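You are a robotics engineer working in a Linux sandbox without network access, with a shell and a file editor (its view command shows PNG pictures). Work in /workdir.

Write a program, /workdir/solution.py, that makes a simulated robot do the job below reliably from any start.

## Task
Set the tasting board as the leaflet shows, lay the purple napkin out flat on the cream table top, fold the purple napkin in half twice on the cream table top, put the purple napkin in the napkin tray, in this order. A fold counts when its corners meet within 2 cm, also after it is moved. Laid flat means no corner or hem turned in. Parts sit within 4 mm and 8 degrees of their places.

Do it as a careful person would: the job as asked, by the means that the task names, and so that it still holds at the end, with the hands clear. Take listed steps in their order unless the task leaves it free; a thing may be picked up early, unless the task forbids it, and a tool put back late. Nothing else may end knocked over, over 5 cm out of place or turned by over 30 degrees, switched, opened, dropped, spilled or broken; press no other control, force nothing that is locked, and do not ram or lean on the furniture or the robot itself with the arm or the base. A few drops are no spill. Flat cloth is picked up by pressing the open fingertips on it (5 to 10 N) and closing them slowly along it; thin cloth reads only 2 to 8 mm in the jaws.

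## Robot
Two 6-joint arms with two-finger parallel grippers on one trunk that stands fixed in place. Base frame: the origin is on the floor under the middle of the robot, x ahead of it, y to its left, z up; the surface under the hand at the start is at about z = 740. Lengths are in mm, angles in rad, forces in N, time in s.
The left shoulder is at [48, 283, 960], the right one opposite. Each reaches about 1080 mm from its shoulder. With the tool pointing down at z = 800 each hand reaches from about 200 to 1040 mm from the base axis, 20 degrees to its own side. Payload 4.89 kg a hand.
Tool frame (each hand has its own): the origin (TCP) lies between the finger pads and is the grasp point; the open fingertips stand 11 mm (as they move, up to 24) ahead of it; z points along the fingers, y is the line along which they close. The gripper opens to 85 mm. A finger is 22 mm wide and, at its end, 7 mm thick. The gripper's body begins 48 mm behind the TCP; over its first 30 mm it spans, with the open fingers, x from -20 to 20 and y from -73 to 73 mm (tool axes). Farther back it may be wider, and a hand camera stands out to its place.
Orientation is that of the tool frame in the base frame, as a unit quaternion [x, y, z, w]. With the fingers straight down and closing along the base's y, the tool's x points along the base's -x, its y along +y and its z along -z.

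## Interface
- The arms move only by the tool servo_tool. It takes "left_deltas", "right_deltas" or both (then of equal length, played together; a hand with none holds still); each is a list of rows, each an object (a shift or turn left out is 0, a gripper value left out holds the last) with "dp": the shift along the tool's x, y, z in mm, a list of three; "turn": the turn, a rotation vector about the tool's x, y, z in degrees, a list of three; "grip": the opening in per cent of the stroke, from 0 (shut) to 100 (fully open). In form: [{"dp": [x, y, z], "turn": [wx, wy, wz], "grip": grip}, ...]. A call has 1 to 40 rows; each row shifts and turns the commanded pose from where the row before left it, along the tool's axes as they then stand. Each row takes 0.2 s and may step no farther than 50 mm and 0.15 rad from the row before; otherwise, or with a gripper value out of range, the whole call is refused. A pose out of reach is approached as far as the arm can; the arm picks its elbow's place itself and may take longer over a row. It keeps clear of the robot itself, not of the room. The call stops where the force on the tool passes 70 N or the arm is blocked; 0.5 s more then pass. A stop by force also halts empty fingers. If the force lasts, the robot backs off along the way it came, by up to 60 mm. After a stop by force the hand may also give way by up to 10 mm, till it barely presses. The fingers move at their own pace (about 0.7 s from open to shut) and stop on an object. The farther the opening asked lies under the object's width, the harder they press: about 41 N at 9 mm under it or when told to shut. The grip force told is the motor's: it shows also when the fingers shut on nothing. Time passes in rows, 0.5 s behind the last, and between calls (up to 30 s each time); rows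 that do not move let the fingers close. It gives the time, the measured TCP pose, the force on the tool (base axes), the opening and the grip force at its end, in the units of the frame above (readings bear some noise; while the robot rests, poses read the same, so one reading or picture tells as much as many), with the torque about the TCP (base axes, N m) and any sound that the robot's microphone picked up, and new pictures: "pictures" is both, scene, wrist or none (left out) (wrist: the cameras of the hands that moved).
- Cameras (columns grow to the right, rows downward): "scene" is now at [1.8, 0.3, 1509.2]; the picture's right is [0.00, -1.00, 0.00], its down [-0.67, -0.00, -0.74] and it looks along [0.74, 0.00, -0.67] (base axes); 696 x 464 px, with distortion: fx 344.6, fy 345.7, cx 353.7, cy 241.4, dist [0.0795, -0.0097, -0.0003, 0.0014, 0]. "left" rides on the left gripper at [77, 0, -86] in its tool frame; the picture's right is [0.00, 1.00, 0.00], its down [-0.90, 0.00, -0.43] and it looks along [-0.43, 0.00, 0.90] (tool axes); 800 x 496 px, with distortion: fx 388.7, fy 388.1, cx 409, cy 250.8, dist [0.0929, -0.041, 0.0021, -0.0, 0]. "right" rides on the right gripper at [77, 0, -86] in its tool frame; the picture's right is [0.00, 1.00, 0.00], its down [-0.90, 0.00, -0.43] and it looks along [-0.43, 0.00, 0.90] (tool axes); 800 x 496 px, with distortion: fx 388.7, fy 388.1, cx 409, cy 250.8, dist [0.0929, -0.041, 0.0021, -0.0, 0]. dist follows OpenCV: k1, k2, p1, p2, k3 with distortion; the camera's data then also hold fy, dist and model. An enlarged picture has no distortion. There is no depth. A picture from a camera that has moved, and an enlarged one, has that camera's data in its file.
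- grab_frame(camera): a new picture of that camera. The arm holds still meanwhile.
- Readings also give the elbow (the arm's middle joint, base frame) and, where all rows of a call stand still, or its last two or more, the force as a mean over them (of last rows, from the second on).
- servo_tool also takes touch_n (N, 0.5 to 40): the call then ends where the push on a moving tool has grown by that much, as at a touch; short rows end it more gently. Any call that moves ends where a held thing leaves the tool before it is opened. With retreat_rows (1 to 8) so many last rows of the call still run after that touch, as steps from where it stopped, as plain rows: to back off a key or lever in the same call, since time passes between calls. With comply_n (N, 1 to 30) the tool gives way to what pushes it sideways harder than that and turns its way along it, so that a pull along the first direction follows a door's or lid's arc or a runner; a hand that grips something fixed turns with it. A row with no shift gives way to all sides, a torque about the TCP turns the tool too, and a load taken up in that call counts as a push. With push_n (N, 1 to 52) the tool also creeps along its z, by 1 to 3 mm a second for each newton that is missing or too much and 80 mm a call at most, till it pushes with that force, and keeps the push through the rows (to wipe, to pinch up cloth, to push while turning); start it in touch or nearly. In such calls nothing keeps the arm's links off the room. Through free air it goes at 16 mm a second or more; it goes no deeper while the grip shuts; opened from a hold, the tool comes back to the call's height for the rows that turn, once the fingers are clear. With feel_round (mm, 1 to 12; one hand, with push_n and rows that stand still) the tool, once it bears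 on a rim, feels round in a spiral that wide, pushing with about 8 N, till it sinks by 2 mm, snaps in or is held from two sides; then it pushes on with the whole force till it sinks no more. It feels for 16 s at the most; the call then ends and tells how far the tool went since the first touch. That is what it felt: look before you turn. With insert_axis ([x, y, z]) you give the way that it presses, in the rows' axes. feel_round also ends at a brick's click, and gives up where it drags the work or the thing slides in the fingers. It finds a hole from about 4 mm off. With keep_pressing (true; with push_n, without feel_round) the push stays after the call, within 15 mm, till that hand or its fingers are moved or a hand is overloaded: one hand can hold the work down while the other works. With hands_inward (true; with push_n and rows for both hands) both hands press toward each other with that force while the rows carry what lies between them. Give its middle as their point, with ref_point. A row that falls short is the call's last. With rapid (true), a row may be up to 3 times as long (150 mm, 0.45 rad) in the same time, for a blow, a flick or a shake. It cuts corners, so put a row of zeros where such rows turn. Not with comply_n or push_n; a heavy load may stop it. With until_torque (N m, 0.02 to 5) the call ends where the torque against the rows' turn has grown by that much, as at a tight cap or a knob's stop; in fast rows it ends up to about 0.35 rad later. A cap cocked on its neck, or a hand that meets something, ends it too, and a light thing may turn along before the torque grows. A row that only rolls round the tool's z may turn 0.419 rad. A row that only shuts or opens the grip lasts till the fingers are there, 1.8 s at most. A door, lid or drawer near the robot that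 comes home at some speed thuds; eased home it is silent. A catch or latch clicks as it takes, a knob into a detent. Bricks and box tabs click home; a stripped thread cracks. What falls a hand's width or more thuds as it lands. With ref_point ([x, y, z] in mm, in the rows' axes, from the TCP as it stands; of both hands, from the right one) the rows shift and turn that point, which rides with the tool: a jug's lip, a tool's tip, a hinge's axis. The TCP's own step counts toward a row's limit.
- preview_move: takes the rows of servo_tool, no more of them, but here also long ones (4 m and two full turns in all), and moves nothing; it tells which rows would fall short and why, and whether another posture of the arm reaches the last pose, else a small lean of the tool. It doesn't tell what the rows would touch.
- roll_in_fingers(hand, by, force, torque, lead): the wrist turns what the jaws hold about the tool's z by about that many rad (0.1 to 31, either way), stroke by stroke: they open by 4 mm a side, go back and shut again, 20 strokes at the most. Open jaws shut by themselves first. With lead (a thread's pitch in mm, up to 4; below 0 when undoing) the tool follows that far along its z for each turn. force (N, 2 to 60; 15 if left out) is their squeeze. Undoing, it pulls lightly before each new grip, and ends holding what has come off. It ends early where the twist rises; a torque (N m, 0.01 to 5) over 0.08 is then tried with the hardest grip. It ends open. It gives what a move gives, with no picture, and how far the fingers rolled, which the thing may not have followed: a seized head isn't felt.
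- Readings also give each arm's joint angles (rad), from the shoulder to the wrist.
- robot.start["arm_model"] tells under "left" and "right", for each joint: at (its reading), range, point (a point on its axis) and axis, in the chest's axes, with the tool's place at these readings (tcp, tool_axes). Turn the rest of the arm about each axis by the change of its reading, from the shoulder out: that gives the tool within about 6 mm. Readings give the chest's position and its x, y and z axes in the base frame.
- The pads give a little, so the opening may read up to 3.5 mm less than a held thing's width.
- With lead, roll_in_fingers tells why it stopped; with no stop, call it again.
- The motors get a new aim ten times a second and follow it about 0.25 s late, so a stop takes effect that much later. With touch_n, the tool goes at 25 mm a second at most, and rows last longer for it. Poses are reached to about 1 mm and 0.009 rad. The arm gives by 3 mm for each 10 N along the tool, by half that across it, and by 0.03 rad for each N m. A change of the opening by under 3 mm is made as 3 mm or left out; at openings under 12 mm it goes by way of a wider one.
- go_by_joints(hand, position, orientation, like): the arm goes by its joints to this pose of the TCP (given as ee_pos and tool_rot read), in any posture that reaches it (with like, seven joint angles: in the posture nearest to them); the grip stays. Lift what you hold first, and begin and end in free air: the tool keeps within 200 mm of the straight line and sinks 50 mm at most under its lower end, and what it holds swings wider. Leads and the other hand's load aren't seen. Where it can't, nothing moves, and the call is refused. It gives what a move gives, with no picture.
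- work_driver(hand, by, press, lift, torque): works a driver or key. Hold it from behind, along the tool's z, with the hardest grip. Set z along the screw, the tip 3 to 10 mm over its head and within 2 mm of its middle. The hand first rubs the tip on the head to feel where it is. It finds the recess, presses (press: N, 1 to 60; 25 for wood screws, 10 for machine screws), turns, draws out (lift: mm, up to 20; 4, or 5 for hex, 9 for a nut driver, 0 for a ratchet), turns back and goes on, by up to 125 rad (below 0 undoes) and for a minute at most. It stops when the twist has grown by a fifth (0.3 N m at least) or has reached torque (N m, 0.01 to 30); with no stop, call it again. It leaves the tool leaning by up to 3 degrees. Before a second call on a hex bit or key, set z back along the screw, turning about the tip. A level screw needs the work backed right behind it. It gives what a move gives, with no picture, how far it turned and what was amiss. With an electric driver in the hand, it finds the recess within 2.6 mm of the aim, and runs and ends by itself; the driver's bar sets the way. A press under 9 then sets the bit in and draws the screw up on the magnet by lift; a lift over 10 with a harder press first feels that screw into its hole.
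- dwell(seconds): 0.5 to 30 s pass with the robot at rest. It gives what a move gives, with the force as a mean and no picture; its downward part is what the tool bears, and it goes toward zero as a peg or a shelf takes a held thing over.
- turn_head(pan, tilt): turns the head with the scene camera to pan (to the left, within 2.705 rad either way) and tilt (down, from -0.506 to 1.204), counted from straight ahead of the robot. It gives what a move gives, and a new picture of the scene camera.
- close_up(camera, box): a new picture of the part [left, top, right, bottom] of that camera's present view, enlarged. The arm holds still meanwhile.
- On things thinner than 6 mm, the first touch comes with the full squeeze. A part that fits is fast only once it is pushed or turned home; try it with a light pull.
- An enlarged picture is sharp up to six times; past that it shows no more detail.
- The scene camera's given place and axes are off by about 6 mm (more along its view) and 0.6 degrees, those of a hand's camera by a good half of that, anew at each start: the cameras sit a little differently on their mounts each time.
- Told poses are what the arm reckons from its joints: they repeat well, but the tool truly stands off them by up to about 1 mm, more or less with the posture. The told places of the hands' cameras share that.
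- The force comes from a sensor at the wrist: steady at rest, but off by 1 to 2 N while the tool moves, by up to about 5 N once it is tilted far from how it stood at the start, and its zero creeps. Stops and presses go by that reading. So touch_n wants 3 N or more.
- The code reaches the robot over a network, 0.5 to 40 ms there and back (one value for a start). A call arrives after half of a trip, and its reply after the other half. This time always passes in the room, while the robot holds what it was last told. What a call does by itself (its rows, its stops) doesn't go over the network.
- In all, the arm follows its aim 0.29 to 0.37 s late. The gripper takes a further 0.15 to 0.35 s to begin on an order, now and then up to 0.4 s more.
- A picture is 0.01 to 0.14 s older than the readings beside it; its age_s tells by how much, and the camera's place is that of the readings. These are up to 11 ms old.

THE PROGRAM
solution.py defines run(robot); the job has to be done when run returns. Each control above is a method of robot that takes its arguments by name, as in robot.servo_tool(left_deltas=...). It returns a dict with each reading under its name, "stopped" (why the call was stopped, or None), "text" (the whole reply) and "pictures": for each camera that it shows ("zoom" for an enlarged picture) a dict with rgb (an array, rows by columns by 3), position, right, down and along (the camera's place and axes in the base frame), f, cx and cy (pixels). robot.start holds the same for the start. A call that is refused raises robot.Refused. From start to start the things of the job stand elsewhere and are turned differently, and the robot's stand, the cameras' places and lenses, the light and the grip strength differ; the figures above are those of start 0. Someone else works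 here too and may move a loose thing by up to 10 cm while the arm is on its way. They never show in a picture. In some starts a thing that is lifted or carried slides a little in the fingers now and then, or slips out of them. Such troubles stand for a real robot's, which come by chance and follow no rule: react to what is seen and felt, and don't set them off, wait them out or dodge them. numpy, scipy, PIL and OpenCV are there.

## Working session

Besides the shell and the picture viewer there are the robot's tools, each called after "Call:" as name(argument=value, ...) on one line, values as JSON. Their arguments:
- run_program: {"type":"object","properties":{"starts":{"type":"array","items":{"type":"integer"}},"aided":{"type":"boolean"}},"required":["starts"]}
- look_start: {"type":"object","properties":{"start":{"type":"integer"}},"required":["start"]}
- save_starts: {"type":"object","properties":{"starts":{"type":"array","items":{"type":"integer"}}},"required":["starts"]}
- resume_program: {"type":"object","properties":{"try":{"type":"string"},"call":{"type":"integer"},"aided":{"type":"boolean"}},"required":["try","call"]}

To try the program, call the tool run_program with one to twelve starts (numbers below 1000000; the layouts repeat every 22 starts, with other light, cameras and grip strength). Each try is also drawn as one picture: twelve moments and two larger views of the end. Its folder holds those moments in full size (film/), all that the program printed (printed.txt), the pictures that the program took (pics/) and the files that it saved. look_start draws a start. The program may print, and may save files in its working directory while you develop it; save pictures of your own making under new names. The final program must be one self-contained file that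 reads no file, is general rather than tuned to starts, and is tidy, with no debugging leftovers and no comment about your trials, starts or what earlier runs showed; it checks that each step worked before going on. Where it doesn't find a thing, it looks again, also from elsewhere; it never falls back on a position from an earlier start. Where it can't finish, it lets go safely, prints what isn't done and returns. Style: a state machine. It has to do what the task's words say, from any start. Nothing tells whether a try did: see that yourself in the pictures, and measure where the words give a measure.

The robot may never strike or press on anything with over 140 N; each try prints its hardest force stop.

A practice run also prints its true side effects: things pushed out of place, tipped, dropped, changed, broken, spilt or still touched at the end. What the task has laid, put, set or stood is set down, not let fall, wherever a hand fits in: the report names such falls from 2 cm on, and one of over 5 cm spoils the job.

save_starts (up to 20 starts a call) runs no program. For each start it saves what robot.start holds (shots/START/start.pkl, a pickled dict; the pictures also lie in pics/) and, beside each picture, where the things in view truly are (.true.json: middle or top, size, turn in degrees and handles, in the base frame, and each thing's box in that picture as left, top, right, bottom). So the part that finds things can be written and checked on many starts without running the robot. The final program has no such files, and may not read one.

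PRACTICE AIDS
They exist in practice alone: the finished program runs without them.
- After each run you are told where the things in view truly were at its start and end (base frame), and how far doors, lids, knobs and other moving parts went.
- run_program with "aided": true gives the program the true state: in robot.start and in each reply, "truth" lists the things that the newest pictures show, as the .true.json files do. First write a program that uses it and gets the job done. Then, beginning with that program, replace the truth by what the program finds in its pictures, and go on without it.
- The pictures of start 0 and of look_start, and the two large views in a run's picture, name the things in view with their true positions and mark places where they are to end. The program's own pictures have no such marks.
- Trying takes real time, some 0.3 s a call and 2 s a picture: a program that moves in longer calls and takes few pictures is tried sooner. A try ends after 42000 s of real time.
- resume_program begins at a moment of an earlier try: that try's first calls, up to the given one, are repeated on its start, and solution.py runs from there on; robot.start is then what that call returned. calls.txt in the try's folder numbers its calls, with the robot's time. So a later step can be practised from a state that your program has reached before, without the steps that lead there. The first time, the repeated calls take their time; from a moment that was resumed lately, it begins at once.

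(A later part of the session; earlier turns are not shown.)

```bash
cd /workdir; cat src/g_cloth.py
```

```text
# ------------------------------------------------------------------ handling cloth

def kept_apart(paths):
    """The paths of upright hands, spread sideways wherever the two wrists would meet."""
    if len(paths) < 2:
        return paths
    ahead, aside, _ = np.array([left.tip - right.tip for left, right in zip(paths["left"], paths["right"])]).T
    lacks = np.maximum(np.sqrt(118 ** 2 - np.clip(abs(ahead) - 100, 0, 118) ** 2) - aside, 0)
    return {hand: [pose.at(pose.tip[:2] + SIDE[hand] * lack / 2 * LEFT) for pose, lack in zip(paths[hand], lacks)]
            for hand in HANDS}


class Fingers:
    """What the hands do with cloth. Where both hands are named, they work together.

    Cloth is moved over the table under the fingertips, and picked up where it overhangs the table's edge.
    """

    PUSH = 9.0                            # N
    TIP_BACK = 3.0                        # the fingertips shut this far in front of the table's edge
    ARC = ((0.05, 0.2), (0.25, 0.8), (0.47, 1.0), (0.62, 0.84), (0.74, 0.62), (0.88, 0.3), (0.97, 0.1), (1.0, 0.0))

    def __init__(self, arms):
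        self.arms = arms
        self.splay = 0.0                  # turns hands that point ahead toward each other, which keeps the elbows apart

    def shove(self, paths, opening):
        """Press the fingertips on the cloth at the first pose of each path and slide it through the others."""
        arms, paths = self.arms, kept_apart(paths)
        hovers = {hand: path[0].at(z=path[0].tip[2] + 10 - TIP_AHEAD + fingers_ahead(opening)) for hand, path in paths.items()}
        arms.travel({hand: pose.at(z=pose.tip[2] + 30) for hand, pose in hovers.items()}, grip=opening)
        arms.follow({hand: [pose] for hand, pose in hovers.items()}, step=12)
        arms.servo({hand: [{}] * 4 for hand in paths}, push_n=self.PUSH)
        arms.sunk = dict.fromkeys(HANDS, 0.0)
        arms.follow({hand: [pose.at(z=arms.pose(hand).tip[2]) for pose in path[1:] + path[-1:]]
                     for hand, path in paths.items()}, step=12, push_n=self.PUSH)
        self.rise(paths)

    def rise(self, hands):
        """Lift the hands off the cloth; a stop as the cloth leaves the fingertips is no reason to stay."""
        for _ in range(3):
            poses = {hand: self.arms.pose(hand) for hand in hands}
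            if self.arms.follow({hand: [pose.at(z=pose.tip[2] + up) for up in (12, 60)] for hand, pose in poses.items()}, step=20):
                return

    def pointing(self, hand, place, z, lean):
        """A hand whose fingers lean ahead by so much and close across a hem that runs sideways."""
        turn = -SIDE[hand] * self.splay * np.clip(lean / 50, 0, 1)
        return hand_pose(place, z, turn - 90 * SIDE[hand], lean * along(turn))

    def scoop(self, front, ys, top):
        """Take the overhanging cloth between a finger that rises from below and one that stays at the height top."""
        if len(ys) > 1:
            self.splay = np.clip((300 - ys["left"] + ys["right"] - 0.6 * abs(ys["left"] + ys["right"])) / 12, 0, 12)
        else:
            self.splay = 0.0

        def pose(hand, x, z, opening):
            lean = 65 - max(SIDE[hand] * ys[hand] - 240, 0) / 10 - 0.3 * max(-16 - x, 0)
            ahead, up = along(lean) * opening / 2
            place = np.array([front + x - 11 * along(self.splay)[1], ys[hand]]) + ahead * along(-SIDE[hand] * self.splay)
            return self.pointing(hand, place, TABLE + z + up, lean)

        def go(way, opening, step):
            return self.arms.follow({hand: [pose(hand, x, z, opening) for x, z in way] for hand in ys}, step, opening)

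        wide, narrow, x = top - TABLE + 32, max(top - TABLE + 4, 14), -self.TIP_BACK
        self.arms.travel({hand: pose(hand, -10, 110, wide) for hand in ys}, grip=wide)
        if not (go([(-52, 30), (-48, -27), (-16, -32)], wide, 35) and go([(x - 1, -32)], wide, 6)):
            return False
        for z, share in ((-20, 0.3), (-10, 0.7), (-1, 1.0)):
            go([(x - 1, z)], wide + (narrow - wide) * share, 5)
        go([(x, 4)] * 5, 0, 5)
        for _ in range(2):
            if max(self.arms.width(hand) for hand in ys) > 8:
                self.arms.servo({hand: [{"grip": 0}] for hand in ys})
        return self.holding(ys)

    def holding(self, hands):
        return all(0.8 < self.arms.width(hand) < 18 for hand in hands)

    def lead(self, paths, step):
        """Move the held cloth; tells whether every hand still has it."""
        paths = {hand: [within_reach(hand, pose) for pose in path] for hand, path in paths.items()}
        return self.arms.follow(paths, step) and self.holding(paths)

    def arcs(self, starts, ends, z, peak):
        """The ways of the two hands that fold cloth over; they rise by the share peak of their length."""
        return {hand: [self.pointing(hand, start + (end - start) * share, z + (end - start)[0] * peak * height,
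                                     65 - 80 * min(share / 0.74, 1)) for share, height in self.ARC]
                for hand, start, end in zip(HANDS, starts, ends)}

    def let_go(self, hands, way, sweep):
        """Open the fingers and draw them off the cloth's edge, which they brush out along the way."""
        poses = {hand: self.arms.pose(hand) for hand in hands}

        def drawn(steps):
            return {hand: [within_reach(hand, pose.at(pose.tip[:2] + way * ahead, pose.tip[2] + up)) for ahead, up in steps]
                    for hand, pose in poses.items()}

        self.arms.follow(drawn([(8, 2)] * 4), grip=max(22, *(self.arms.width(hand) + 12 for hand in hands)))
        self.arms.follow(drawn([(8 + sweep, 3), (22 + sweep, 30), (22 + sweep, 75)]), step=10)


def work_place(front, lane):
    """The part of the table over which the napkin is spread, turned and folded."""
    return Block(np.array([front + 160, lane, 0]), (320, 290), 22, TABLE)


def room_beside(place, pose, size):
    return gap(placed(traced(rectangle(size), 10), pose), place.pose, place.size).min() - place.radius


def plan_room(scene):
    """The y of the napkin's work place, and the shift that takes the empty sign holder out of it."""
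    front, options = scene.table[0] - TABLE_SIZE[0] / 2, []
    shifts = sorted((np.array([x, y, 0.0]) for x, y in product(range(0, 61, 20), range(0, -241, -10))), key=length)
    outline = raised(placed(traced(rectangle(HOLDER_SIZE), 15), scene.holder), TABLE)
    others = scene.blocks("holder", "napkin")
    shifts = [shift for shift in shifts if not shift.any() or (
        min(clearance(outline + shift * share, others) for share in (0.5, 1)) > 8
        and gap(outline + shift, scene.table, TABLE_SIZE).max() < -10
        and overreach("right", hand_pose(scene.holder + shift, TABLE + 45)) < -15)]
    for lane in range(-170, 171, 5):
        place = work_place(front, lane)
        room = min(room_beside(place, scene.tray, TRAY_SIZE), room_beside(place, scene.board, BOARD_SIZE) - 40)
        shift = min(shifts, key=lambda shift: length(shift) + 50 * max(8 - room_beside(place, scene.holder + shift, HOLDER_SIZE), 0))
        room = min(room, room_beside(place, scene.holder + shift, HOLDER_SIZE))
        options.append((0.2 * abs(lane) + 0.3 * length(shift) + 40 * shift.any() + 50 * max(4 - room, 0) - min(room, 25), lane, shift))
    return min(options, key=lambda option: option[0])[1:]


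class NapkinWork:
    """The states that spread, fold and stow the napkin. Each returns the next state."""

    def make_room(self):
        self.count("make room for the napkin", 6)
        scene = self.scene
        scene.lane, shift = plan_room(scene)
        log("LANE", scene.lane, shift) #DBG
        if shift.any() and room_beside(work_place(scene.table[0] - TABLE_SIZE[0] / 2, scene.lane), scene.holder, HOLDER_SIZE) < 2:
            if self.holder_home is None:
                self.holder_home = scene.holder
            self.move_holder(scene.holder + shift)
            return self.make_room
        self.arms.park("right")
        scene.see_front()
        return self.inspect

    def move_holder(self, goal):
        """Slide the empty sign holder by its rails, and see where it has come to."""
        arms, scene = self.arms, self.scene
        arms.park("left")
        arms.travel({"right": within_reach("right", hand_pose(scene.holder[:2], TABLE + 160))}, grip=STROKE)
        if scene.see_holder("right"):
            start = scene.holder
            grip = self.best_grip(start[:2], HOLDER_FLOOR + 2, [nearest(start[2], -90), nearest(start[2], 90)], 36, "holder")
            arms.travel({"right": grip.at(z=grip.tip[2] + 20)}, grip=36)
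            if arms.move("right", grip, touch_n=6):
                arms.grip("right", 0)
            if arms.holds("right", 11, 21):
                turn = wrap(goal[2] - start[2], 180)
                self.lead([within_reach("right", hand_pose(goal[:2], grip.tip[2], grip.yaw + turn, turned(grip.lean, turn)))], 12)
                scene.holder = goal
            self.let_go(36, 25)
            arms.travel({"right": within_reach("right", hand_pose(scene.holder[:2], TABLE + 160))}, grip=STROKE)
            if scene.see_holder("right"):
                return
        scene.survey()

    def inspect(self):
        """See how the napkin lies, and choose what brings it on."""
        self.count("fold the napkin" if SPREAD in self.done else "lay the napkin flat", 18)
        scene = self.scene
        self.done.discard(FOLD)
        self.outline = scene.see_napkin()
        sheet = self.sheet = four_sided(self.outline)
        log("SHEET", sheet.depths, sheet.widths, sheet.lack, sheet.bulge, "area", cv2.contourArea(np.float32(self.outline)) / NAPKIN ** 2) #DBG
        if self.outline[:, 0].min() < scene.front + 2:
            return self.draw_back
        flaw = max(sheet.misfit(NAPKIN, NAPKIN) - 3, sheet.lack, sheet.bulge - 1)
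        if flaw < 9 + 3 * np.clip(self.tries["lay-outs"] - 2, 0, 3):
            self.done.add(SPREAD)
            return self.fold_once
        if SPREAD in self.done:
            if gap(sheet.centre, scene.tray, TRAY_SIZE) < 0:
                return self.check_tray
            if sheet.folded_to(HALF_NAPKIN, NAPKIN):
                return self.turn_strip
            if sheet.folded_to(NAPKIN, HALF_NAPKIN):
                return self.fold_again
            if sheet.folded_to(HALF_NAPKIN, HALF_NAPKIN):
                self.done.add(FOLD)
                return self.stow
        return self.spread

    def put_down(self):
        """A hand has missed or lost the cloth: lay what is still held on the table and look again."""
        arms, scene, fingers = self.arms, self.scene, self.fingers
        tips = {hand: arms.pose(hand).tip for hand in HANDS}
        low = [hand for hand in HANDS if tips[hand][2] < TABLE + 20]
        holders = [hand for hand in HANDS if fingers.holding([hand])]
        if low:
            fingers.let_go(low, AHEAD if tips[low[0]][0] > scene.front + 20 else -AHEAD, 12)
        elif holders:
            arms.park(*(hand for hand in HANDS if hand not in holders))
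            aside = scene.lane - np.mean([tips[hand][1] for hand in holders])
            fingers.lead({hand: [fingers.pointing(hand, (scene.front + x, tips[hand][1] + aside), z, 0)
                                 for x, z in ((150, max(tips[hand][2], TABLE + 150)), (300, TABLE + 10))]
                          for hand in holders}, 18)
            fingers.let_go(holders, AHEAD, 6)
        return self.inspect

    # -- moving the napkin over the table

    def slide(self, shift, turn=0.0):
        """Move the napkin as a whole: turn it about its middle and shift it."""
        sheet, quarter_turn = self.sheet, abs(turn) > 45
        depth, width = (sheet.depths.mean(), sheet.widths.mean())[::-1 if quarter_turn else 1]
        if width > 220:
            lead = 55 * np.sign(shift[0]) * (depth > 220 and not quarter_turn)
            holds = {hand: (lead * AHEAD + turned(SIDE[hand] * 95 * LEFT, -turn / 2), -90 * SIDE[hand] - turn / 2) for hand in HANDS}
        elif depth > 220:
            stagger = np.array([105 if sheet.centre[1] + shift[1] > 1 else -105, 25])
            holds = {hand: (turned(SIDE[hand] * stagger + 10 * AHEAD, -turn), -turn) for hand in HANDS}
        else:
            holds = {"left": (np.zeros(2), -turn)}
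        paths = {hand: [] for hand in holds}
        for share, (hand, (offset, yaw)) in product(np.linspace(0, 1, int(abs(turn) / 10) + 2), holds.items()):
            place = sheet.centre + shift * share ** (3 if quarter_turn else 1) + turned(offset, turn * share)
            paths[hand].append(hand_pose((max(place[0], self.scene.front + 18), place[1]), TABLE, yaw + turn * share))
        self.fingers.shove(paths, 70 if min(depth, width) > 220 or len(holds) == 1 else 60)

    def draw_back(self):
        """Draw cloth that hangs over the edge back onto the table."""
        if max(self.sheet.lack, self.sheet.bulge) < 25:
            self.slide(35 * AHEAD)
        else:
            middle = self.outline.mean(0)
            pose = hand_pose((max(middle[0], self.scene.front + 45), middle[1]), TABLE, -90)
            self.fingers.shove({"left": [pose, pose.at(pose.tip[:2] + 45 * AHEAD)]}, 50)
        return self.inspect

    def bring_to_edge(self, overhang, y):
        """Slide the napkin until its near side overhangs the table's edge at y; tells whether it got there unspoilt."""
        scene, depths, width = self.scene, self.sheet.depths, self.sheet.widths.mean()
        for _ in range(5):
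            sheet = self.sheet
            turn = 90 - heading(sheet.near[0] - sheet.near[1])
            shift = np.array([scene.front - overhang, y]) - sheet.centre - turned(sheet.near.mean(0) - sheet.centre, turn)
            log("EDGE", shift, turn) #DBG
            if abs(sheet.near[:, 0] - scene.front + overhang).max() < 4 and abs(shift[1]) < 15:
                return True
            self.slide(shift + 2 * unit(shift), turn)
            seen = four_sided(scene.see_napkin())
            if abs(seen.widths[0] - width) > 20 or abs(seen.depths - depths).max() > 45:
                return False
            near = seen.far + unit(seen.near - seen.far) * depths[:, None]
            self.sheet = seen._replace(corners=np.array([seen.far[0], *near, seen.far[1]]))
        return False

    # -- spreading

    def spread(self):
        """A near hem that lies straight can be lifted. One that stays short has a side turned in."""
        hem, tugs = near_hem(self.outline), self.tries["tugs"]
        chord = hem[0] - hem[-1]
        log("HEM", hem[0], hem[-1], len(hem)) #DBG
        if chord[1] > NAPKIN - 14 - 25 * max(tugs - 1, 0) and abs(chord[0]) < 50:
            self.tries["tugs"] = 0
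            return self.lay_out
        self.tries["tugs"] += 1
        if tugs == 1 and self.tries["lay-outs"] and cv2.contourArea(np.float32(self.outline)) > 0.6 * NAPKIN ** 2:
            return self.turn_sheet
        return self.straighten_hem

    def turn_sheet(self):
        """Turn another hem toward the table's edge."""
        goal = np.array([self.scene.front + HALF_NAPKIN + 20, self.scene.lane])
        self.slide(goal - self.sheet.centre, -90.0 if goal[1] > 1 else 90.0)
        return self.inspect

    def straighten_hem(self):
        """Draw the two near corners apart and toward the table's edge."""
        scene, hem = self.scene, near_hem(self.outline)
        left, right = (tip + 13 * inward(self.outline, tip) for tip in hem[[0, -1]])
        middle, spacing, turn = (left + right) / 2, length(left - right), wrap(heading(left - right) - 90)
        paths = {hand: [] for hand in HANDS}
        for share, hand in product(np.linspace(0, 1, 7), HANDS):
            early, late = min(2 * share, 1), share ** 2
            centre = middle + (np.array([scene.front + 36, scene.lane]) - middle) * [late, early]
            place = centre + turned(LEFT, turn * (1 - late)) * SIDE[hand] * (spacing + (NAPKIN - 10 - spacing) * early) / 2
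            place[0] = max(place[0], scene.front + (20 if share else 0))
            paths[hand].append(hand_pose(place, TABLE, np.clip(turn * (1 - late), -60, 60) - 90 * SIDE[hand]))
        self.fingers.shove(paths, 16)
        return self.inspect

    def lay_out(self):
        """Lift the napkin by its near hem and draw it over the table's edge until it lies spread."""
        scene, fingers, hem = self.scene, self.fingers, near_hem(self.outline)
        overhang, inset = 22, 22
        half = np.clip(length(hem[0] - hem[-1]) / 2 - inset, 66, HALF_NAPKIN - inset)
        spots, ys = {"left": hem[inset], "right": hem[-inset]}, {hand: scene.lane + SIDE[hand] * half for hand in HANDS}
        fingers.shove({hand: [hand_pose(place + [48, -8 * SIDE[hand]], TABLE, -90 * SIDE[hand])
                              for place in (spots[hand], np.array([scene.front - overhang - 2, ys[hand]]))]
                       for hand in HANDS}, 16)
        held = fingers.scoop(scene.front, ys, TABLE + 8)
        debug_hands("scooped") #DBG
        if not held:
            return self.put_down
        end = NAPKIN + 12 - overhang + fingers.TIP_BACK
        lift = ((-3, 40, 60), (0, 170, 30), (-15, 325, 0), (-45, 325, 0), (-45, 140, 0))
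        draw = ((30, 60, -10), (end - 40, 22, -10), (end, 6, -10))
        for way, step in ((lift, 30), (draw, 18)):
            if not fingers.lead({hand: [fingers.pointing(hand, (scene.front + x, ys[hand]), TABLE + z, lean) for x, z, lean in way]
                                 for hand in HANDS}, step):
                return self.put_down
        debug_hands("lay") #DBG
        fingers.let_go(HANDS, AHEAD, 6)
        self.tries["lay-outs"] += 1
        return self.inspect

    # -- folding

    def fold(self, layers, y):
        """Lay the near side onto the far side, again if that has dragged the lower layer along."""
        scene, fingers = self.scene, self.fingers
        if not self.bring_to_edge(VARIANT["overhang"], y):
            return self.inspect
        near, far = self.sheet.near, self.sheet.far
        ys = {hand: near[:, 1].mean() + SIDE[hand] * max(self.sheet.widths[1] / 2 - 17, 58) for hand in HANDS}
        held = fingers.scoop(scene.front, ys, TABLE + 2 + 4 * layers)
        debug_hands("scooped") #DBG
        if not held:
            return self.put_down
        starts = np.array([self.arms.pose(hand).tip[:2] for hand in HANDS])
        ends = far + (starts - near) * [-1, 1] - 3 * AHEAD
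        dragged, arcs = np.zeros((2, 2)), None
        for peak in VARIANT["peak"] + np.array([0, 0.025, 0.05]):
            last, arcs = arcs, fingers.arcs(starts + dragged, ends + dragged, TABLE + 5 + 4 * layers, peak)
            if not fingers.lead({hand: last[hand][-2:2:-1] + arcs[hand][2:] for hand in HANDS} if last else arcs, 16):
                return self.put_down
            debug_hands("over") #DBG
            drags = np.array([scene.see_drag(hand, x) for hand, x in zip(HANDS, (far + dragged)[:, 0])])
            log("DRAG", drags, "far", (far + dragged)[:, 0], "depth", (starts - near)[:, 0]) #DBG
            if abs(drags).max() < 9:
                break
            dragged[:, 0] += drags
        fingers.let_go(HANDS, AHEAD, 0)
        return self.inspect

    def fold_once(self):
        return self.fold(1, self.scene.lane)

    def strip_place(self):
        """The y at which the strip is folded: aside from the robot's middle, so that the arms have room."""
        lane = self.scene.lane
        return np.clip(100 if lane > 0 else -100, lane - 70, lane + 70)

    def turn_strip(self):
        """Turn the once folded napkin so that a short side faces the table's edge."""
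        sheet, goal = self.sheet, np.array([self.scene.front + HALF_NAPKIN + 18, self.strip_place()])
        self.slide(goal - sheet.centre, (0 if goal[1] > 0 else 180) - heading(sheet.near[0] - sheet.near[1]))
        return self.inspect

    def fold_again(self):
        return self.fold(2, self.strip_place())

    # -- into the tray

    def stow(self):
        """Carry the folded napkin by its last crease and lay it in the tray."""
        self.count("put the napkin in the tray", 5)
        arms, scene, fingers = self.arms, self.scene, self.fingers
        if not self.bring_to_edge(28, self.strip_place()):
            return self.inspect
        if not fingers.scoop(scene.front, {"left": self.sheet.near[:, 1].mean()}, TABLE + 25):
            return self.put_down

        def over_tray(ahead, z, lean, aside=0.0):
            way = nearest(scene.tray[2], 180, 90)
            return hand_pose(scene.tray[:2] + turned((ahead, aside), way), TRAY_FLOOR + z, way - 270, -lean * along(way))

        start = arms.pose("left").tip[:2]
        lift = [fingers.pointing("left", start + x * AHEAD, TABLE + z, lean) for x, z, lean in ((25, 50, 55), (90, 160, 20), (100, 200, 10))]
        if not fingers.lead({"left": lift}, 18):
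            return self.put_down
        for ahead, aside in ((0, 0), (60, 90), (60, -90)):
            if not fingers.lead({"left": [over_tray(ahead, 230, 10, aside)]}, 18):
                return self.put_down
            if scene.see_tray("left"):
                break
        else:
            self.put_down()
            scene.survey()
            return self.inspect
        log("TRAY", scene.tray) #DBG
        way = ((-160, 185, 10), (-160, 120, 15), (-95, 55, 25), (-12, 30, 30), (38, 9, 30))
        if not fingers.lead({"left": [over_tray(*step) for step in way]}, 14):
            return self.put_down
        debug_hands("in tray") #DBG
        fingers.let_go(["left"], along(nearest(scene.tray[2], 180, 90)), 8)
        return self.check_tray

    def check_tray(self):
        """See that the napkin lies folded within the tray's rim."""
        self.count("lay the napkin within the tray", 6)
        scene = self.scene
        outline = scene.see_napkin(scene.tray[:2], TRAY_FLOOR + 5)
        sheet = four_sided(outline)
        scene.see_tray("left")
        log("STOWED", sheet.depths, sheet.widths, sheet.lack, sheet.bulge, local(sheet.centre, scene.tray), gap(outline, scene.tray, TRAY_SIZE).max()) #DBG
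        if gap(sheet.centre, scene.tray, TRAY_SIZE) > 0:
            return self.inspect
        if gap(outline, scene.tray, TRAY_SIZE).max() > -2:
            pose = hand_pose(sheet.centre, TRAY_FLOOR + 3, nearest(scene.tray[2], 0, 90))
            self.fingers.shove({"left": [within_reach("left", pose), within_reach("left", pose.at(scene.tray[:2]))]}, 60)
            return self.check_tray
        self.done.add(STOW)
        if sheet.folded_to(HALF_NAPKIN, HALF_NAPKIN):
            self.done.add(FOLD)
        else:
            self.done.discard(FOLD)
        return self.tidy_up

    def tidy_up(self):
        if self.holder_home is not None and length(self.scene.holder[:2] - self.holder_home[:2]) > 15:
            self.count("put the sign holder back", 4)
            self.move_holder(self.holder_home)
            return self.tidy_up
        return None
```

```bash
cd /workdir; cat src/a_head.py src/d_arm.py src/e_plan.py src/z_run.py
```

```text
"""Set the tasting board, then spread, fold and stow the purple napkin.

Lengths are in mm and angles in degrees. A flat pose is (x, y, yaw) in the base frame.
"""
from collections import Counter, namedtuple
from itertools import permutations, product

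import cv2
import numpy as np
from scipy.ndimage import gaussian_filter1d
from scipy.spatial.transform import Rotation

HANDS = ("left", "right")
SIDE = {"left": 1, "right": -1}
COLOURS = ("green", "blue", "yellow", "red")
AHEAD, LEFT = np.array([1.0, 0.0]), np.array([0.0, 1.0])

TABLE = 740.0
TABLE_SIZE = (580.0, 1340.0)
BOARD_SIZE, BOARD_TOP, SEAT_DEPTH = (300.0, 90.0), TABLE + 22, 10.0
SEATS = (-112.5, -37.5, 37.5, 112.5)      # along the board, from the left with its slots at the back
WELL_LINE, SLOT_LINE = -12.0, 33.4        # across the board
SLOT_SIZE = (42.0, 6.0)
HOLDER_SIZE, HOLDER_FLOOR = (240.0, 50.0), TABLE + 8
SIGN_SIZE, SIGN_HEIGHT = (40.0, 5.0), 60.0
CUP_RADIUS, CUP_HEIGHT = 24.0, 38.0
TRAY_SIZE, TRAY_FLOOR, TRAY_TOP = (210.0, 210.0), TABLE + 5, TABLE + 20
NAPKIN, HALF_NAPKIN = 290.0, 145.0

STEPS = SET, SPREAD, FOLD, STOW = ("set the tasting board", "lay the napkin flat", "fold the napkin twice",
                                   "put the napkin in the tray")


class Stuck(Exception):
    """A step cannot be done."""


# ------------------------------------------------------------------ plane geometry

def length(v):
    return np.linalg.norm(v, axis=-1)


def unit(v):
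    return np.asarray(v, float) / (length(v)[..., None] + 1e-9)


def heading(v):
    v = np.asarray(v, float)
    return np.degrees(np.arctan2(v[..., 1], v[..., 0]))


def along(angle):
    return np.stack([np.cos(np.radians(angle)), np.sin(np.radians(angle))], -1)


def wrap(angle, period=360):
    return (angle + period / 2) % period - period / 2


def nearest(angle, wish, period=180):
    """The equivalent of the angle that lies nearest to the wished one."""
    return wish + wrap(angle - wish, period)


def turned(points, angle):
    """Points (2-D or 3-D) turned about the vertical."""
    out = np.array(points, float)
    c, s = along(angle)
    out[..., :2] = out[..., :2] @ np.array([[c, s], [-s, c]])
    return out


def placed(points, pose):
    """Points of a thing's own frame in the base frame."""
    out = turned(points, pose[2])
    out[..., :2] += pose[:2]
    return out


def local(points, pose):
    return turned(np.asarray(points, float)[..., :2] - pose[:2], -pose[2])


def raised(points, z):
    points = np.asarray(points, float)[..., :2]
    return np.concatenate([points, np.broadcast_to(z, points.shape[:-1])[..., None]], -1)


def rectangle(size, centre=(0, 0)):
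    return np.array([[1, 1], [-1, 1], [-1, -1], [1, -1]]) * np.array(size) / 2 + centre


def circle(radius, centre=(0, 0)):
    return radius * along(np.arange(0, 360, 15)) + centre


def prism(outline, low, high):
    return np.vstack([raised(outline, low), raised(outline, high)])


def traced(outline, step):
    """Evenly spaced points along a closed outline."""
    ends = np.roll(outline, -1, 0)
    return np.vstack([np.linspace(a, b, int(length(b - a) / step) + 1, endpoint=False)
                      for a, b in zip(outline, ends)])


def gap(points, pose, size):
    """Distance of points from a rectangle; negative inside it."""
    over = np.abs(local(points, pose)) - np.array(size) / 2
    return length(np.maximum(over, 0)) + np.minimum(over.max(-1), 0)


# ------------------------------------------------------------------ the arms

SHOULDERS = {"left": np.array([60.0, 420.0]), "right": np.array([60.0, -420.0])}
SHOULDER_HEIGHT, ARM_LENGTH, WRIST_OFFSET, WRIST_LINK, TOOL_LENGTH = 960.0, 810.0, 134.0, 100.0, 266.0
TIP_AHEAD, STROKE = 24.0, 85.0
FREE_HEIGHT = TABLE + 130                 # fingertips pass over everything at this height
DOWN = Rotation.from_quat([0, 1, 0, 0])
Block = namedtuple("Block", "pose size radius top")


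class Pose(namedtuple("Pose", "tip yaw lean")):
    """A hand: the place of its shut fingertips, its turn, and how its fingers lean from straight down.

    At yaw 0 the fingers close along y and the camera is on the robot's side.
    """

    @property
    def rotation(self):
        lean = Rotation.from_rotvec(np.radians([self.lean[1], -self.lean[0], 0]))
        return lean * Rotation.from_euler("z", self.yaw, degrees=True) * DOWN

    @property
    def axis(self):
        tilt = np.radians(length(self.lean))
        return np.r_[np.sin(tilt) * unit(self.lean), -np.cos(tilt)]

    def at(self, place=None, z=None):
        return self._replace(tip=raised(self.tip if place is None else place, self.tip[2] if z is None else z))

    def toward(self, other, share):
        return Pose(*(a + (b - a) * share for a, b in zip(self, other)))


def hand_pose(place, z, yaw=0.0, lean=(0, 0)):
    return Pose(raised(place, z), float(yaw), np.array(lean, float))


def overreach(hand, pose):
    """By how much a pose lies beyond the arm's reach; negative within it."""
    wrist = pose.tip - TOOL_LENGTH * pose.axis
    out = wrist[:2] - SHOULDERS[hand]
    span = np.sqrt(max(out @ out - WRIST_OFFSET ** 2, 1.0))
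    plane = heading(out) + SIDE[hand] * np.degrees(np.arctan2(WRIST_OFFSET, span))
    link = WRIST_LINK * unit([-pose.axis[2], pose.axis[:2] @ along(plane)])
    return length(np.array([span, wrist[2] - SHOULDER_HEIGHT]) - link) - ARM_LENGTH


def within_reach(hand, pose):
    """The pose, leaning outward as far as the arm needs to get there."""
    outward = unit(pose.tip[:2] - SHOULDERS[hand])
    for tilt in range(0, 46):
        leaning = pose._replace(lean=pose.lean + tilt * outward)
        if overreach(hand, leaning) < -6:
            break
    return leaning


def fingers_ahead(opening):
    """How far the fingertips stand ahead of the tool's origin; they draw back as they open."""
    return 10.5 + 57 * (np.sqrt(1 - ((opening / 2 - 5) / 57) ** 2) - 0.755)


def hand_points(pose, opening):
    """Points on the underside of the fingers, the gripper's body and its camera."""
    half, tip = opening / 2, fingers_ahead(opening)
    rings = ((11, half, tip), (11, half + 8, tip), (11, half + 13, tip - 18), (14, half + 24, tip - 40),
             (20, 0, -48), (20, 37, -48), (20, 73, -48))
    points = [(x * wide, y * out, z) for wide, out, z in rings for x in (-1, 0, 1) for y in (-1, 1)]
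    points += [(x, y, -68) for x in (55, 100) for y in (-25, 25)]
    return pose.tip + pose.rotation.apply(np.array(points) - [0, 0, TIP_AHEAD])


def clearance(points, blocks):
    """Least sideways distance of 3-D points from the blocks that reach up to them."""
    least = np.inf
    for block in blocks:
        low = points[points[:, 2] < block.top + 4]
        if len(low):
            least = min(least, gap(low, block.pose, block.size).min() - block.radius)
    return least


def other(hand):
    return HANDS[1 - HANDS.index(hand)]


class Arms:
    """Moves the hands along paths of Poses and takes pictures."""

    def __init__(self, robot):
        self.robot, self.reading = robot, robot.start
        self.sunk = dict.fromkeys(HANDS, 0.0)
        self.mount = {hand: np.zeros(3) for hand in HANDS}

    def pose(self, hand):
        rotation = Rotation.from_quat(self.reading[hand + "_tool_rot"])
        axis = rotation.apply([0, 0, 1])
        tip = np.array(self.reading[hand + "_ee_pos"]) + TIP_AHEAD * axis
        lean = np.degrees(np.arccos(np.clip(-axis[2], -1, 1))) * unit(axis[:2])
        yaw = np.degrees((Pose(tip, 0, lean).rotation.inv() * rotation).as_rotvec()[2])
        return Pose(tip, nearest(-yaw, heading(tip[:2] - SHOULDERS[hand]), 360), lean)

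    def width(self, hand):
        return self.reading[hand + "_grip_width"]

    def holds(self, hand, least, most):
        return least < self.width(hand) < most and self.reading[hand + "_grasp_force"] > 3

    def servo(self, rows, **options):
        """Play rows of the tool's own steps; tells whether they ran to their end."""
        self.reading = self.robot.servo_tool(**{hand + "_deltas": rows[hand] for hand in rows}, **options)
        for hand in rows:
            self.sunk[hand] = 0.3 * options.get("push_n", 0)
        return not self.reading["stopped"]

    def follow(self, paths, step=48.0, grip=None, **options):
        """Lead each hand through its Poses, the hands in time with each other."""
        now = {hand: self.pose(hand) for hand in paths}
        now = {hand: pose._replace(tip=pose.tip + self.sunk[hand] * pose.axis) for hand, pose in now.items()}
        rows = {hand: [] for hand in paths}
        for goals in zip(*paths.values()):
            legs = {hand: (now[hand], goal) for hand, goal in zip(paths, goals)}
            turns = {hand: abs(b.yaw - a.yaw) + length(b.lean - a.lean) for hand, (a, b) in legs.items()}
            count = int(max(max(length(b.tip - a.tip) / min(step, 45), turns[hand] / 8)
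                            for hand, (a, b) in legs.items())) + 1
            for i, (hand, (a, b)) in product(range(count), legs.items()):
                before, after = now[hand], a.toward(b, (i + 1) / count)
                shift = after.tip - before.tip - TIP_AHEAD * (after.axis - before.axis)
                rows[hand].append({"dp": before.rotation.inv().apply(shift).tolist(),
                                   "turn": np.degrees((before.rotation.inv() * after.rotation).as_rotvec()).tolist(),
                                   **({} if grip is None else {"grip": 100 * grip / STROKE})})
                now[hand] = after
        total = len(rows[next(iter(rows))])
        return all(self.servo({hand: rows[hand][i:i + 40] for hand in rows}, **options) for i in range(0, total, 40))

    def move(self, hand, *poses, **options):
        return self.follow({hand: poses}, **options)

    def settle(self, hand, pose, slack=1.8):
        """Take out what is left of the way to a pose."""
        now = self.pose(hand)
        if length(now.tip - pose.tip) > slack or abs(now.yaw - pose.yaw) + length(now.lean - pose.lean) > 1:
            self.move(hand, pose, step=10)

    def travel(self, goals, height=FREE_HEIGHT, **options):
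        """Take each hand up, over and down to its pose."""
        def high(hand, pose):
            return within_reach(hand, pose.at(z=max(pose.tip[2], height)))

        return self.follow({hand: [high(hand, self.pose(hand)), high(hand, goal), goal]
                            for hand, goal in goals.items()}, **options)

    @staticmethod
    def home(hand):
        return hand_pose((560, SIDE[hand] * 470), TABLE + 260)

    def park(self, *hands):
        away = {hand: self.home(hand) for hand in hands if length(self.pose(hand).tip - self.home(hand).tip) > 10}
        if away:
            self.travel(away)

    def grip(self, hand, opening):
        self.servo({hand: [{"grip": 100 * opening / STROKE}]})

    def view(self, hand, picture):
        return View(picture, self.pose(hand).rotation.apply(self.mount[hand]))

    def picture(self, camera):
        if camera == "scene":
            return self.robot.grab_frame(camera=camera)["pictures"][camera]
        self.servo({camera: [{}]}, pictures="wrist")
        return self.reading["pictures"][camera]

    def look(self, hand):
        return self.view(hand, self.picture(hand))

    def enlarged(self, camera, view, pixels, margin):
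        """A close-up of the part of a camera's view that holds these pixels."""
        size = np.array(view.light.shape[::-1])
        box = np.r_[np.clip(pixels.min(0) - margin, 0, size - 20), np.clip(pixels.max(0) + margin, 20, size)]
        picture = self.robot.close_up(camera=camera, box=[int(value) for value in box])["pictures"]["zoom"]
        return View(picture) if camera == "scene" else self.view(camera, picture)


# ------------------------------------------------------------------ planning the board's way

WEBS = {0.0: 66, 75.0: 66, -75.0: 66, 141.0: 50, -141.0: 50}      # walls beside the wells: opening to take them
WEB_DIP = 8.5
TILTS = (0, 10, -10, 20, -20, 30, -30, 38, -38, 45, -45)
Hold = namedtuple("Hold", "hand web tilt")


def board_hands(way, hold, lift=0.0):
    """The hand's poses along the board's way: on a wall, leaning across it, its lowest corner dipped in a well."""
    tilt = np.radians(max(abs(hold.tilt), 1e-3))
    ahead, behind = min(WEB_DIP / np.tan(tilt), 22 * np.cos(tilt)), WEB_DIP * np.tan(tilt)
    across = WELL_LINE + np.sign(hold.tilt) * (11 * np.cos(tilt) - (ahead - behind) / 2)
    yaw = nearest(way[0][2] + 90, 0)
    return [hand_pose(placed((hold.web, across), board), BOARD_TOP - WEB_DIP + 11 * np.sin(tilt) + lift,
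                      yaw + board[2] - way[0][2], hold.tilt * along(board[2] + 90)) for board in way]


def board_way(start, end, count=10):
    return np.linspace(start, np.r_[end[:2], nearest(end[2], start[2])], count)


def strain(way, hold, blocks, lift=0.0):
    """By how much the hand lacks reach or room to lead the board along the way; negative if it has both."""
    poses = board_hands(way, hold)
    lack = 3 + max(overreach(hold.hand, pose.at(z=pose.tip[2] + max(lift, 25))) for pose in poses)
    if lack > 0:
        return lack
    low = np.vstack([hand_points(pose, WEBS[hold.web]) for pose in ([poses[0], poses[-1]] if lift else poses)])
    return max(lack, 6 - clearance(low, blocks))


def board_room(board, blocks, table):
    """Least distances of the board from the blocks and from the table's edges."""
    outline = placed(traced(rectangle(BOARD_SIZE), 10), board)
    inside = min(gap(block.pose[:2], board, BOARD_SIZE) - block.radius for block in blocks)
    return np.array([min(clearance(raised(outline, TABLE), blocks), inside), -gap(outline, table, TABLE_SIZE).max()])


def plan_slide(board, blocks, table, holds, carry):
    """A hold and a straight way that slide the board to where a carrying hold gets at it best."""
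    def cost(pose):
        return (max(min(strain([pose], hold, blocks, 90) for hold in carry), -10)
                + 0.04 * length(pose[:2] - board[:2]) + 0.15 * abs(pose[2] - board[2]))

    margins = np.minimum(board_room(board, blocks, table) - 3, (22, 14))
    ends = [board + step for step in product(range(-140, 21, 20), range(-240, 81, 20), range(-50, 51, 10))]
    ends = [end for end in ends if (board_room(end, blocks, table) > margins).all()]
    holds = [hold for hold in holds if strain([board], hold, blocks) < 0]
    costs = np.array([cost(end) for end in ends])
    for index in np.argsort(costs)[:(costs < max(cost(board) - 3, 0)).sum()]:
        way = board_way(board, ends[index])
        if length(way[-1] - board) > 0 and all((board_room(pose, blocks, table) > margins).all() for pose in way):
            for hold in holds:
                if strain(way, hold, blocks) < 0:
                    return hold, way
    return None


class Job(BoardWork, NapkinWork):
    """The state machine's memory."""

    def __init__(self, robot):
        self.arms = Arms(robot)
        self.scene, self.fingers = Scene(self.arms), Fingers(self.arms)
        self.orders = self.outline = self.sheet = self.holder_home = None
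        self.done, self.tries, self.failed_holds = set(), Counter(), []

    def count(self, aim, most):
        """Count a try at something, and give up after too many."""
        self.tries[aim] += 1
        if self.tries[aim] > most:
            raise Stuck("could not " + aim)

    def withdraw(self):
        """Set down whatever is held, and take the hands out of the way."""
        for hand in HANDS:
            if self.arms.holds(hand, 0.8, STROKE):
                self.set_down(hand)
        self.arms.park(*HANDS)


def run(robot):
    job = Job(robot)
    state = job.survey
    state = debug_start(job, state) #DBG
    try:
        while state:
            log("STATE", state.__name__) #DBG
            state = state()
    except (Stuck, robot.Refused) as reason:
        print("Stopped:", reason)
    job.withdraw()
    undone = [step for step in STEPS if step not in job.done]
    print("Not done: " + "; ".join(undone) if undone else "All done.")
    debug_end(job) #DBG
```

```bash
cd /workdir; sed -n 1,330p src/f_job.py
```

```text
# ------------------------------------------------------------------ the job

class Scene:
    """What is known of the things on the table, and the ways of looking for them."""

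    SURVEY = ((660, 470, 0), (780, 400, 0), (800, 170, 0), (670, 90, 0))      # x, y to the own side, yaw

    def __init__(self, arms):
        self.arms = arms
        self.table = self.board = self.holder = self.tray = self.heap = None
        self.front = self.lane = None             # x of the table's edge, y of the napkin's work place
        self.cups, self.signs = {}, {}            # loose ones, by colour
        self.set_cups, self.set_signs = {}, {}    # colours on the board, by seat

    def look_round(self, hand, shift=0.0):
        shots = []
        self.arms.park(other(hand))
        for x, y, yaw in self.SURVEY:
            pose = hand_pose((x + 0.3 * shift, SIDE[hand] * y + shift), TABLE + 290, yaw + 0.4 * shift)
            self.arms.travel({hand: within_reach(hand, pose)}, grip=STROKE)
            picture = self.arms.picture(hand)
            shots.append((picture, self.arms.pose(hand).rotation))
        error = mount_error([View(picture) for picture, _ in shots], self.arms.reading[hand + "_ee_pos"],
                            shots[-1][1], self.arms.width(hand))
        log("mount", hand, error) #DBG
        if error is not None:
            self.arms.mount[hand] = error
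        return [View(picture, rotation.apply(self.arms.mount[hand])) for picture, rotation in shots]

    def survey(self):
        """Look at the whole table and find everything that is not set yet."""
        for shift in (0, -50, 50):
            views = self.look_round("left", shift) + self.look_round("right", shift)
            missing = self.take_stock(views)
            if not missing:
                return
        raise Stuck("not found: " + ", ".join(missing))

    def take_stock(self, views):
        if self.table is None:
            self.table = find_table(views)
        self.tray = find_tray(views, self.table)
        self.heap = GRID[table_chart(views, "purple", TABLE + 15, self.table) > 0]
        self.board = find_board(views, self.table, self.holder)
        self.holder = find_holder(views, self.table, self.board)
        things = {"tray": self.tray, "board": self.board, "sign holder": self.holder}
        if self.holder is not None:
            self.signs = {colour: find_sign(views, colour, self.holder)
                          for colour in COLOURS if colour not in self.set_signs.values()}
        things.update({colour + " sign": pose for colour, pose in self.signs.items()})
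        self.signs = {colour: pose for colour, pose in self.signs.items() if pose is not None}
        self.hide_signs(views)
        self.cups = {}
        for colour in COLOURS:
            if colour not in self.set_cups.values():
                things[colour + " cup"] = place = find_cup(views, colour, self.table, self.cups.values())
                if place is not None:
                    self.cups[colour] = place
        return [name for name, pose in things.items() if pose is None] + ["napkin"] * (len(self.heap) < 100)

    def seat(self, seat, line):
        return np.r_[placed((seat, line), self.board), self.board[2]]

    def hide_signs(self, views):
        shapes = [placed(sign_shape(HOLDER_FLOOR), pose) for pose in self.signs.values()]
        if self.board is not None:
            shapes += [placed(sign_shape(BOARD_TOP - SEAT_DEPTH), self.seat(seat, SLOT_LINE)) for seat in self.set_signs]
        for view, shape in product(views, shapes):
            view.hide(shape)

    def blocks(self, *without):
        """The things that stand on the table, as obstacles."""
        foot = BOARD_TOP - SEAT_DEPTH
        blocks = {"tray": Block(self.tray, TRAY_SIZE, 0, TRAY_TOP), "board": Block(self.board, BOARD_SIZE, 0, BOARD_TOP),
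                  "holder": Block(self.holder, HOLDER_SIZE, 0, TABLE + 16)}
        for colour, place in self.cups.items():
            blocks[colour + " cup"] = Block(np.r_[place, 0], (0, 0), CUP_RADIUS, TABLE + CUP_HEIGHT + 2)
        for colour, pose in self.signs.items():
            blocks[colour + " sign"] = Block(pose, SIGN_SIZE, 0, HOLDER_FLOOR + SIGN_HEIGHT)
        for seat, colour in self.set_cups.items():
            blocks[colour + " cup"] = Block(self.seat(seat, WELL_LINE), (0, 0), CUP_RADIUS, foot + CUP_HEIGHT + 2)
        for seat, colour in self.set_signs.items():
            blocks[colour + " sign"] = Block(self.seat(seat, SLOT_LINE), SIGN_SIZE, 0, foot + SIGN_HEIGHT)
        if len(self.heap):
            centre, size, yaw = cv2.minAreaRect(np.float32(self.heap))
            blocks["napkin"] = Block(np.r_[centre, yaw], size, 0, TABLE + 66)
        return [block for name, block in blocks.items() if name not in without]

    def height_over(self, points, margin, *without):
        """Height of the tallest thing within the margin of these points."""
        return max([TABLE] + [block.top for block in self.blocks(*without)
                              if gap(points, block.pose, block.size).min() - block.radius < margin])

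    def see_board(self, hand):
        """Look at the board again from where the hand is; tells whether it was where expected."""
        views = [self.arms.look(hand)]
        self.hide_signs(views)
        for seat in self.set_cups:
            views[0].hide(placed(cup_shape(BOARD_TOP - SEAT_DEPTH), self.seat(seat, WELL_LINE)))
        board = fit_board(views, self.board)
        if board is None:
            return False
        shift, self.board = length(board[:2] - self.board[:2]), board
        return shift < 12

    def search_board(self):
        """Look for the board from higher up, past what the right hand holds."""
        views = []
        for shift in ((0, 0), (70, 130), (70, -130)):
            self.arms.travel({"right": within_reach("right", hand_pose(self.board[:2] + shift, TABLE + 250))}, step=28)
            views.append(self.arms.look("right"))
            views[-1].hide(prism(circle(32), -32, 45) + self.arms.pose("right").tip)
        board = find_board(views, self.table, self.holder)
        if board is None:
            raise Stuck("the board is not found")
        self.board = board

    def missing_parts(self):
        """Look down on the board; gives the seats whose sign, and those whose cup, is not seen in its place."""
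        foot = BOARD_TOP - SEAT_DEPTH
        above = hand_pose(self.board[:2] - [30, 0], TABLE + 200, nearest(self.board[2] + 90, 0))
        self.arms.travel({"right": within_reach("right", above)}, grip=STROKE)
        self.see_board("right")
        view = self.arms.look("right")
        tops = ((self.set_signs, SLOT_LINE, raised(traced(rectangle((34, 1)), 2), foot + SIGN_HEIGHT)),
                (self.set_cups, WELL_LINE, cup_rim(foot)))
        log("CHECK", [[round(float(view.shows(colour, placed(top, self.seat(seat, line)), 4)),2) for seat, colour in parts.items()] for parts, line, top in tops]) #DBG
        return [[seat for seat, colour in parts.items() if view.shows(colour, placed(top, self.seat(seat, line)), 4) < 0.6]
                for parts, line, top in tops]

    def see_holder(self, hand):
        views = [self.arms.look(hand)]
        holder = fit_holder(views, self.holder)
        if holder is None:
            holder = find_holder(views, self.table, self.board)
        if holder is not None:
            self.holder = holder
        return holder is not None

    def see_sign(self, hand, colour):
        views = [self.arms.look(hand)]
        holder = fit_holder(views, self.holder)
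        pose = None if holder is None else find_sign(views, colour, holder)
        if pose is not None:
            self.holder, self.signs[colour] = holder, pose
        return pose is not None

    def see_cup(self, hand, colour):
        views = [self.arms.look(hand)]
        self.hide_signs(views)
        place = find_cup(views, colour, self.table, [place for name, place in self.cups.items() if name != colour])
        if place is None:
            return False
        shift, self.cups[colour] = length(place - self.cups[colour]), place
        return shift < 15

    def see_front(self):
        """Find the table's front edge from close by."""
        guess = self.table[0] - TABLE_SIZE[0] / 2
        for y in self.lane + np.array([0, 150, -150]):
            self.arms.travel({"left": hand_pose((guess + 85, y), TABLE + 95)}, grip=STROKE)
            self.front = table_front(self.arms.look("left"), guess, y)
            log("FRONT", self.front) #DBG
            if self.front is not None:
                return
        raise Stuck("the table's edge is not found")

    def see_napkin(self, around=None, z=TABLE + 2):
        """Look straight down on the napkin; gives its whole outline."""
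        around = np.array([self.front + NAPKIN / 2, self.lane]) if around is None else around
        self.arms.park("right")
        for _ in range(4):
            above = within_reach("left", hand_pose(around - [60, 0], TABLE + 360))
            self.arms.travel({"left": above}, TABLE + 200, grip=STROKE)
            view = self.arms.look("left")
            outline = cloth_outline(view, around, z)
            debug_napkin(outline) #DBG
            if outline is None:
                self.survey()
                around = self.heap.mean(0)
            elif in_full_view(view, outline[outline[:, 0] > self.front + 15], z):
                seen = table_front(view, self.front, around[1])
                return outline + [0 if seen is None else self.front - seen, 0]
            else:
                around = np.maximum(outline.mean(0) + [40, 0], [self.front + NAPKIN / 2, -np.inf])
        raise Stuck("the napkin is not in full view")

    def see_drag(self, hand, expected):
        """How far the far edge of the cloth under a hand lies beyond the expected x."""
        seen = far_edge(self.arms.look(hand), self.arms.pose(hand).tip, SIDE[hand])
        return 0.0 if seen is None else seen - expected

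    def see_tray(self, hand):
        view = self.arms.look(hand)
        view.hidden |= cv2.dilate(np.uint8(view.mask("purple")), np.ones((9, 9)))
        tray = find_tray([view], self.table)
        if tray is not None:
            self.tray = tray
        return tray is not None


class BoardWork:
    """The states that set the tasting board. Each returns the next state."""

    HOLDS = sorted((Hold(*parts) for parts in product(HANDS[::-1], WEBS, TILTS)),
                   key=lambda hold: abs(hold.tilt) + 0.2 * abs(hold.web))

    def survey(self):
        self.count("look over the table", 12)
        self.scene.survey()
        return self.next_on_board if self.orders else self.read_leaflet

    def read_leaflet(self):
        self.arms.park(*HANDS)
        back = self.scene.table[0] + TABLE_SIZE[0] / 2 + 70
        for shift in (0, 250, -250, 500, -500):
            wide = View(self.arms.picture("scene"))
            y = self.scene.table[1] + shift
            region = wide.pixels([[back, y + 260, TABLE + 330], [back, y - 260, TABLE + 20]])
            view = self.arms.enlarged("scene", wide, region, 0)
            corners = find_plan(view)
            if corners is not None:
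                view = self.arms.enlarged("scene", wide, wide.pixels(view.origin + 1e3 * view.rays(corners)), 25)
                corners = find_plan(view)
            self.orders = None if corners is None else read_plan(view, corners)
            log("leaflet", self.orders) #DBG
            if self.orders:
                return self.next_on_board
        raise Stuck("the leaflet cannot be read")

    def next_on_board(self):
        scene = self.scene
        if not scene.set_signs and not self.board_at_hand():
            return self.clear_place
        if len(scene.set_signs) < len(SEATS):
            return self.set_sign
        return self.set_cup if len(scene.set_cups) < len(SEATS) else self.check_board

    # -- bringing the board to the front right, where the hand reaches it and the napkin has room

    def board_at_hand(self):
        board, table = self.scene.board, self.scene.table
        return board[0] < table[0] - 80 and board[1] < table[1] - 400

    def board_place(self):
        """The place for the board, and the cups that stand in its way."""
        scene, options = self.scene, []
        fixed = scene.blocks("board", *(colour + " cup" for colour in COLOURS))
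        for x, y, yaw in product(range(-218, -99, 10), range(-500, -429, 10), range(-110, -69, 10)):
            pose = np.array([scene.table[0] + x, scene.table[1] + y, yaw])
            if gap(placed(rectangle(BOARD_SIZE), pose), scene.table, TABLE_SIZE).max() < -19:
                cups = [colour for colour, place in scene.cups.items() if gap(place, pose, BOARD_SIZE) < CUP_RADIUS + 24]
                room = min(clearance(raised(placed(traced(rectangle(BOARD_SIZE), 15), pose), TABLE), fixed), 35)
                options.append((100 * len(cups) - 20 * room + 0.5 * y + 0.1 * x + abs(yaw + 90), pose, cups))
        return min(options, key=lambda option: option[0])[1:]

    def clear_place(self):
        scene = self.scene
        place, cups = self.board_place()
        if not cups:
            return self.fetch_board
        self.count("make room for the board", 10)
        colour = cups[0]
        spots = GRID[::3, ::3].reshape(-1, 2)
        blocks = scene.blocks(colour + " cup") + [Block(place, BOARD_SIZE, 0, BOARD_TOP)]
        room = np.min([gap(spots, block.pose, block.size) - block.radius for block in blocks]
                      + [10 - gap(spots, scene.table, TABLE_SIZE)], 0)
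        cost = (length(spots - scene.cups[colour]) - 12 * np.minimum(room, 66)
                + 20 * np.maximum(length(spots - SHOULDERS["right"]) - 830, 0))
        spot = spots[cost.argmin()]
        held = self.take_cup(colour)
        if held is None:
            return self.survey
        target = held.at(spot)
        if not self.carry(target, CUP_HEIGHT - self.CUP_DIP, 45, colour + " cup"):
            return self.lost
        self.lower(target, 22)
        self.let_go(62, 35)
        scene.cups[colour] = spot
        return self.clear_place

    def take_board(self, hold):
        """Look at the board from close by and grip it; tells whether the hand holds it."""
        arms, scene, hand = self.arms, self.scene, hold.hand
        arms.park(other(hand))
        grip, = board_hands([scene.board], hold)
        above = hand_pose(grip.tip[:2] - [40, 0], grip.tip[2] + 110, grip.yaw)
        arms.travel({hand: within_reach(hand, above)}, grip=STROKE)
        if not scene.see_board(hand):
            return False
        grip, = board_hands([scene.board], hold)
        arms.move(hand, within_reach(hand, grip.at(z=FREE_HEIGHT)), grip.at(z=grip.tip[2] + 25), grip=WEBS[hold.web])
        arms.settle(hand, grip.at(z=grip.tip[2] + 25))
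        if arms.move(hand, grip, touch_n=8):
            arms.grip(hand, 0)
            if arms.holds(hand, *((12, 23) if abs(hold.web) > 100 else (26, 42))):
                return True
        self.let_go(WEBS[hold.web], 25, hand)
        self.failed_holds.append((hold, scene.board))
        return False

    def usable_holds(self):
        """The holds that have not failed where the board now lies, and those of them that can carry it."""
        failed = [hold for hold, board in self.failed_holds if length(board - self.scene.board) < 12]
        holds = [hold for hold in self.HOLDS if hold not in failed]
        return holds, [hold for hold in holds if hold.hand == "right" and hold.web == 0 and abs(hold.tilt) <= 30]

    def fetch_board(self):
        self.count("bring the board within reach", 14)
        scene = self.scene
        way = board_way(scene.board, self.board_place()[0])
        swept = np.vstack([placed(traced(rectangle(BOARD_SIZE), 20), pose) for pose in board_way(way[0], way[-1], 25)])
        lift = scene.height_over(swept, 15, "board") - TABLE + 16
        hold = next((hold for hold in self.usable_holds()[1] if strain(way, hold, scene.blocks("board"), lift) < 0), None)
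        log("carry", hold, lift, way[0], way[-1]) #DBG
        if hold is None:
            return self.slide_board
        if not self.take_board(hold):
            return self.survey
        path = board_hands(board_way(scene.board, way[-1]), hold, lift)
        if not (self.lead(path[:1], 8) and self.lead(path, 25)):
            return self.lost
        self.lower(path[-1].at(z=path[-1].tip[2] - lift), 15)
        self.let_go(WEBS[hold.web], 25)
        scene.board = way[-1]
        self.arms.travel({"right": hand_pose(scene.board[:2], TABLE + 190)}, grip=STROKE)
        return self.next_on_board if scene.see_board("right") else self.survey
```

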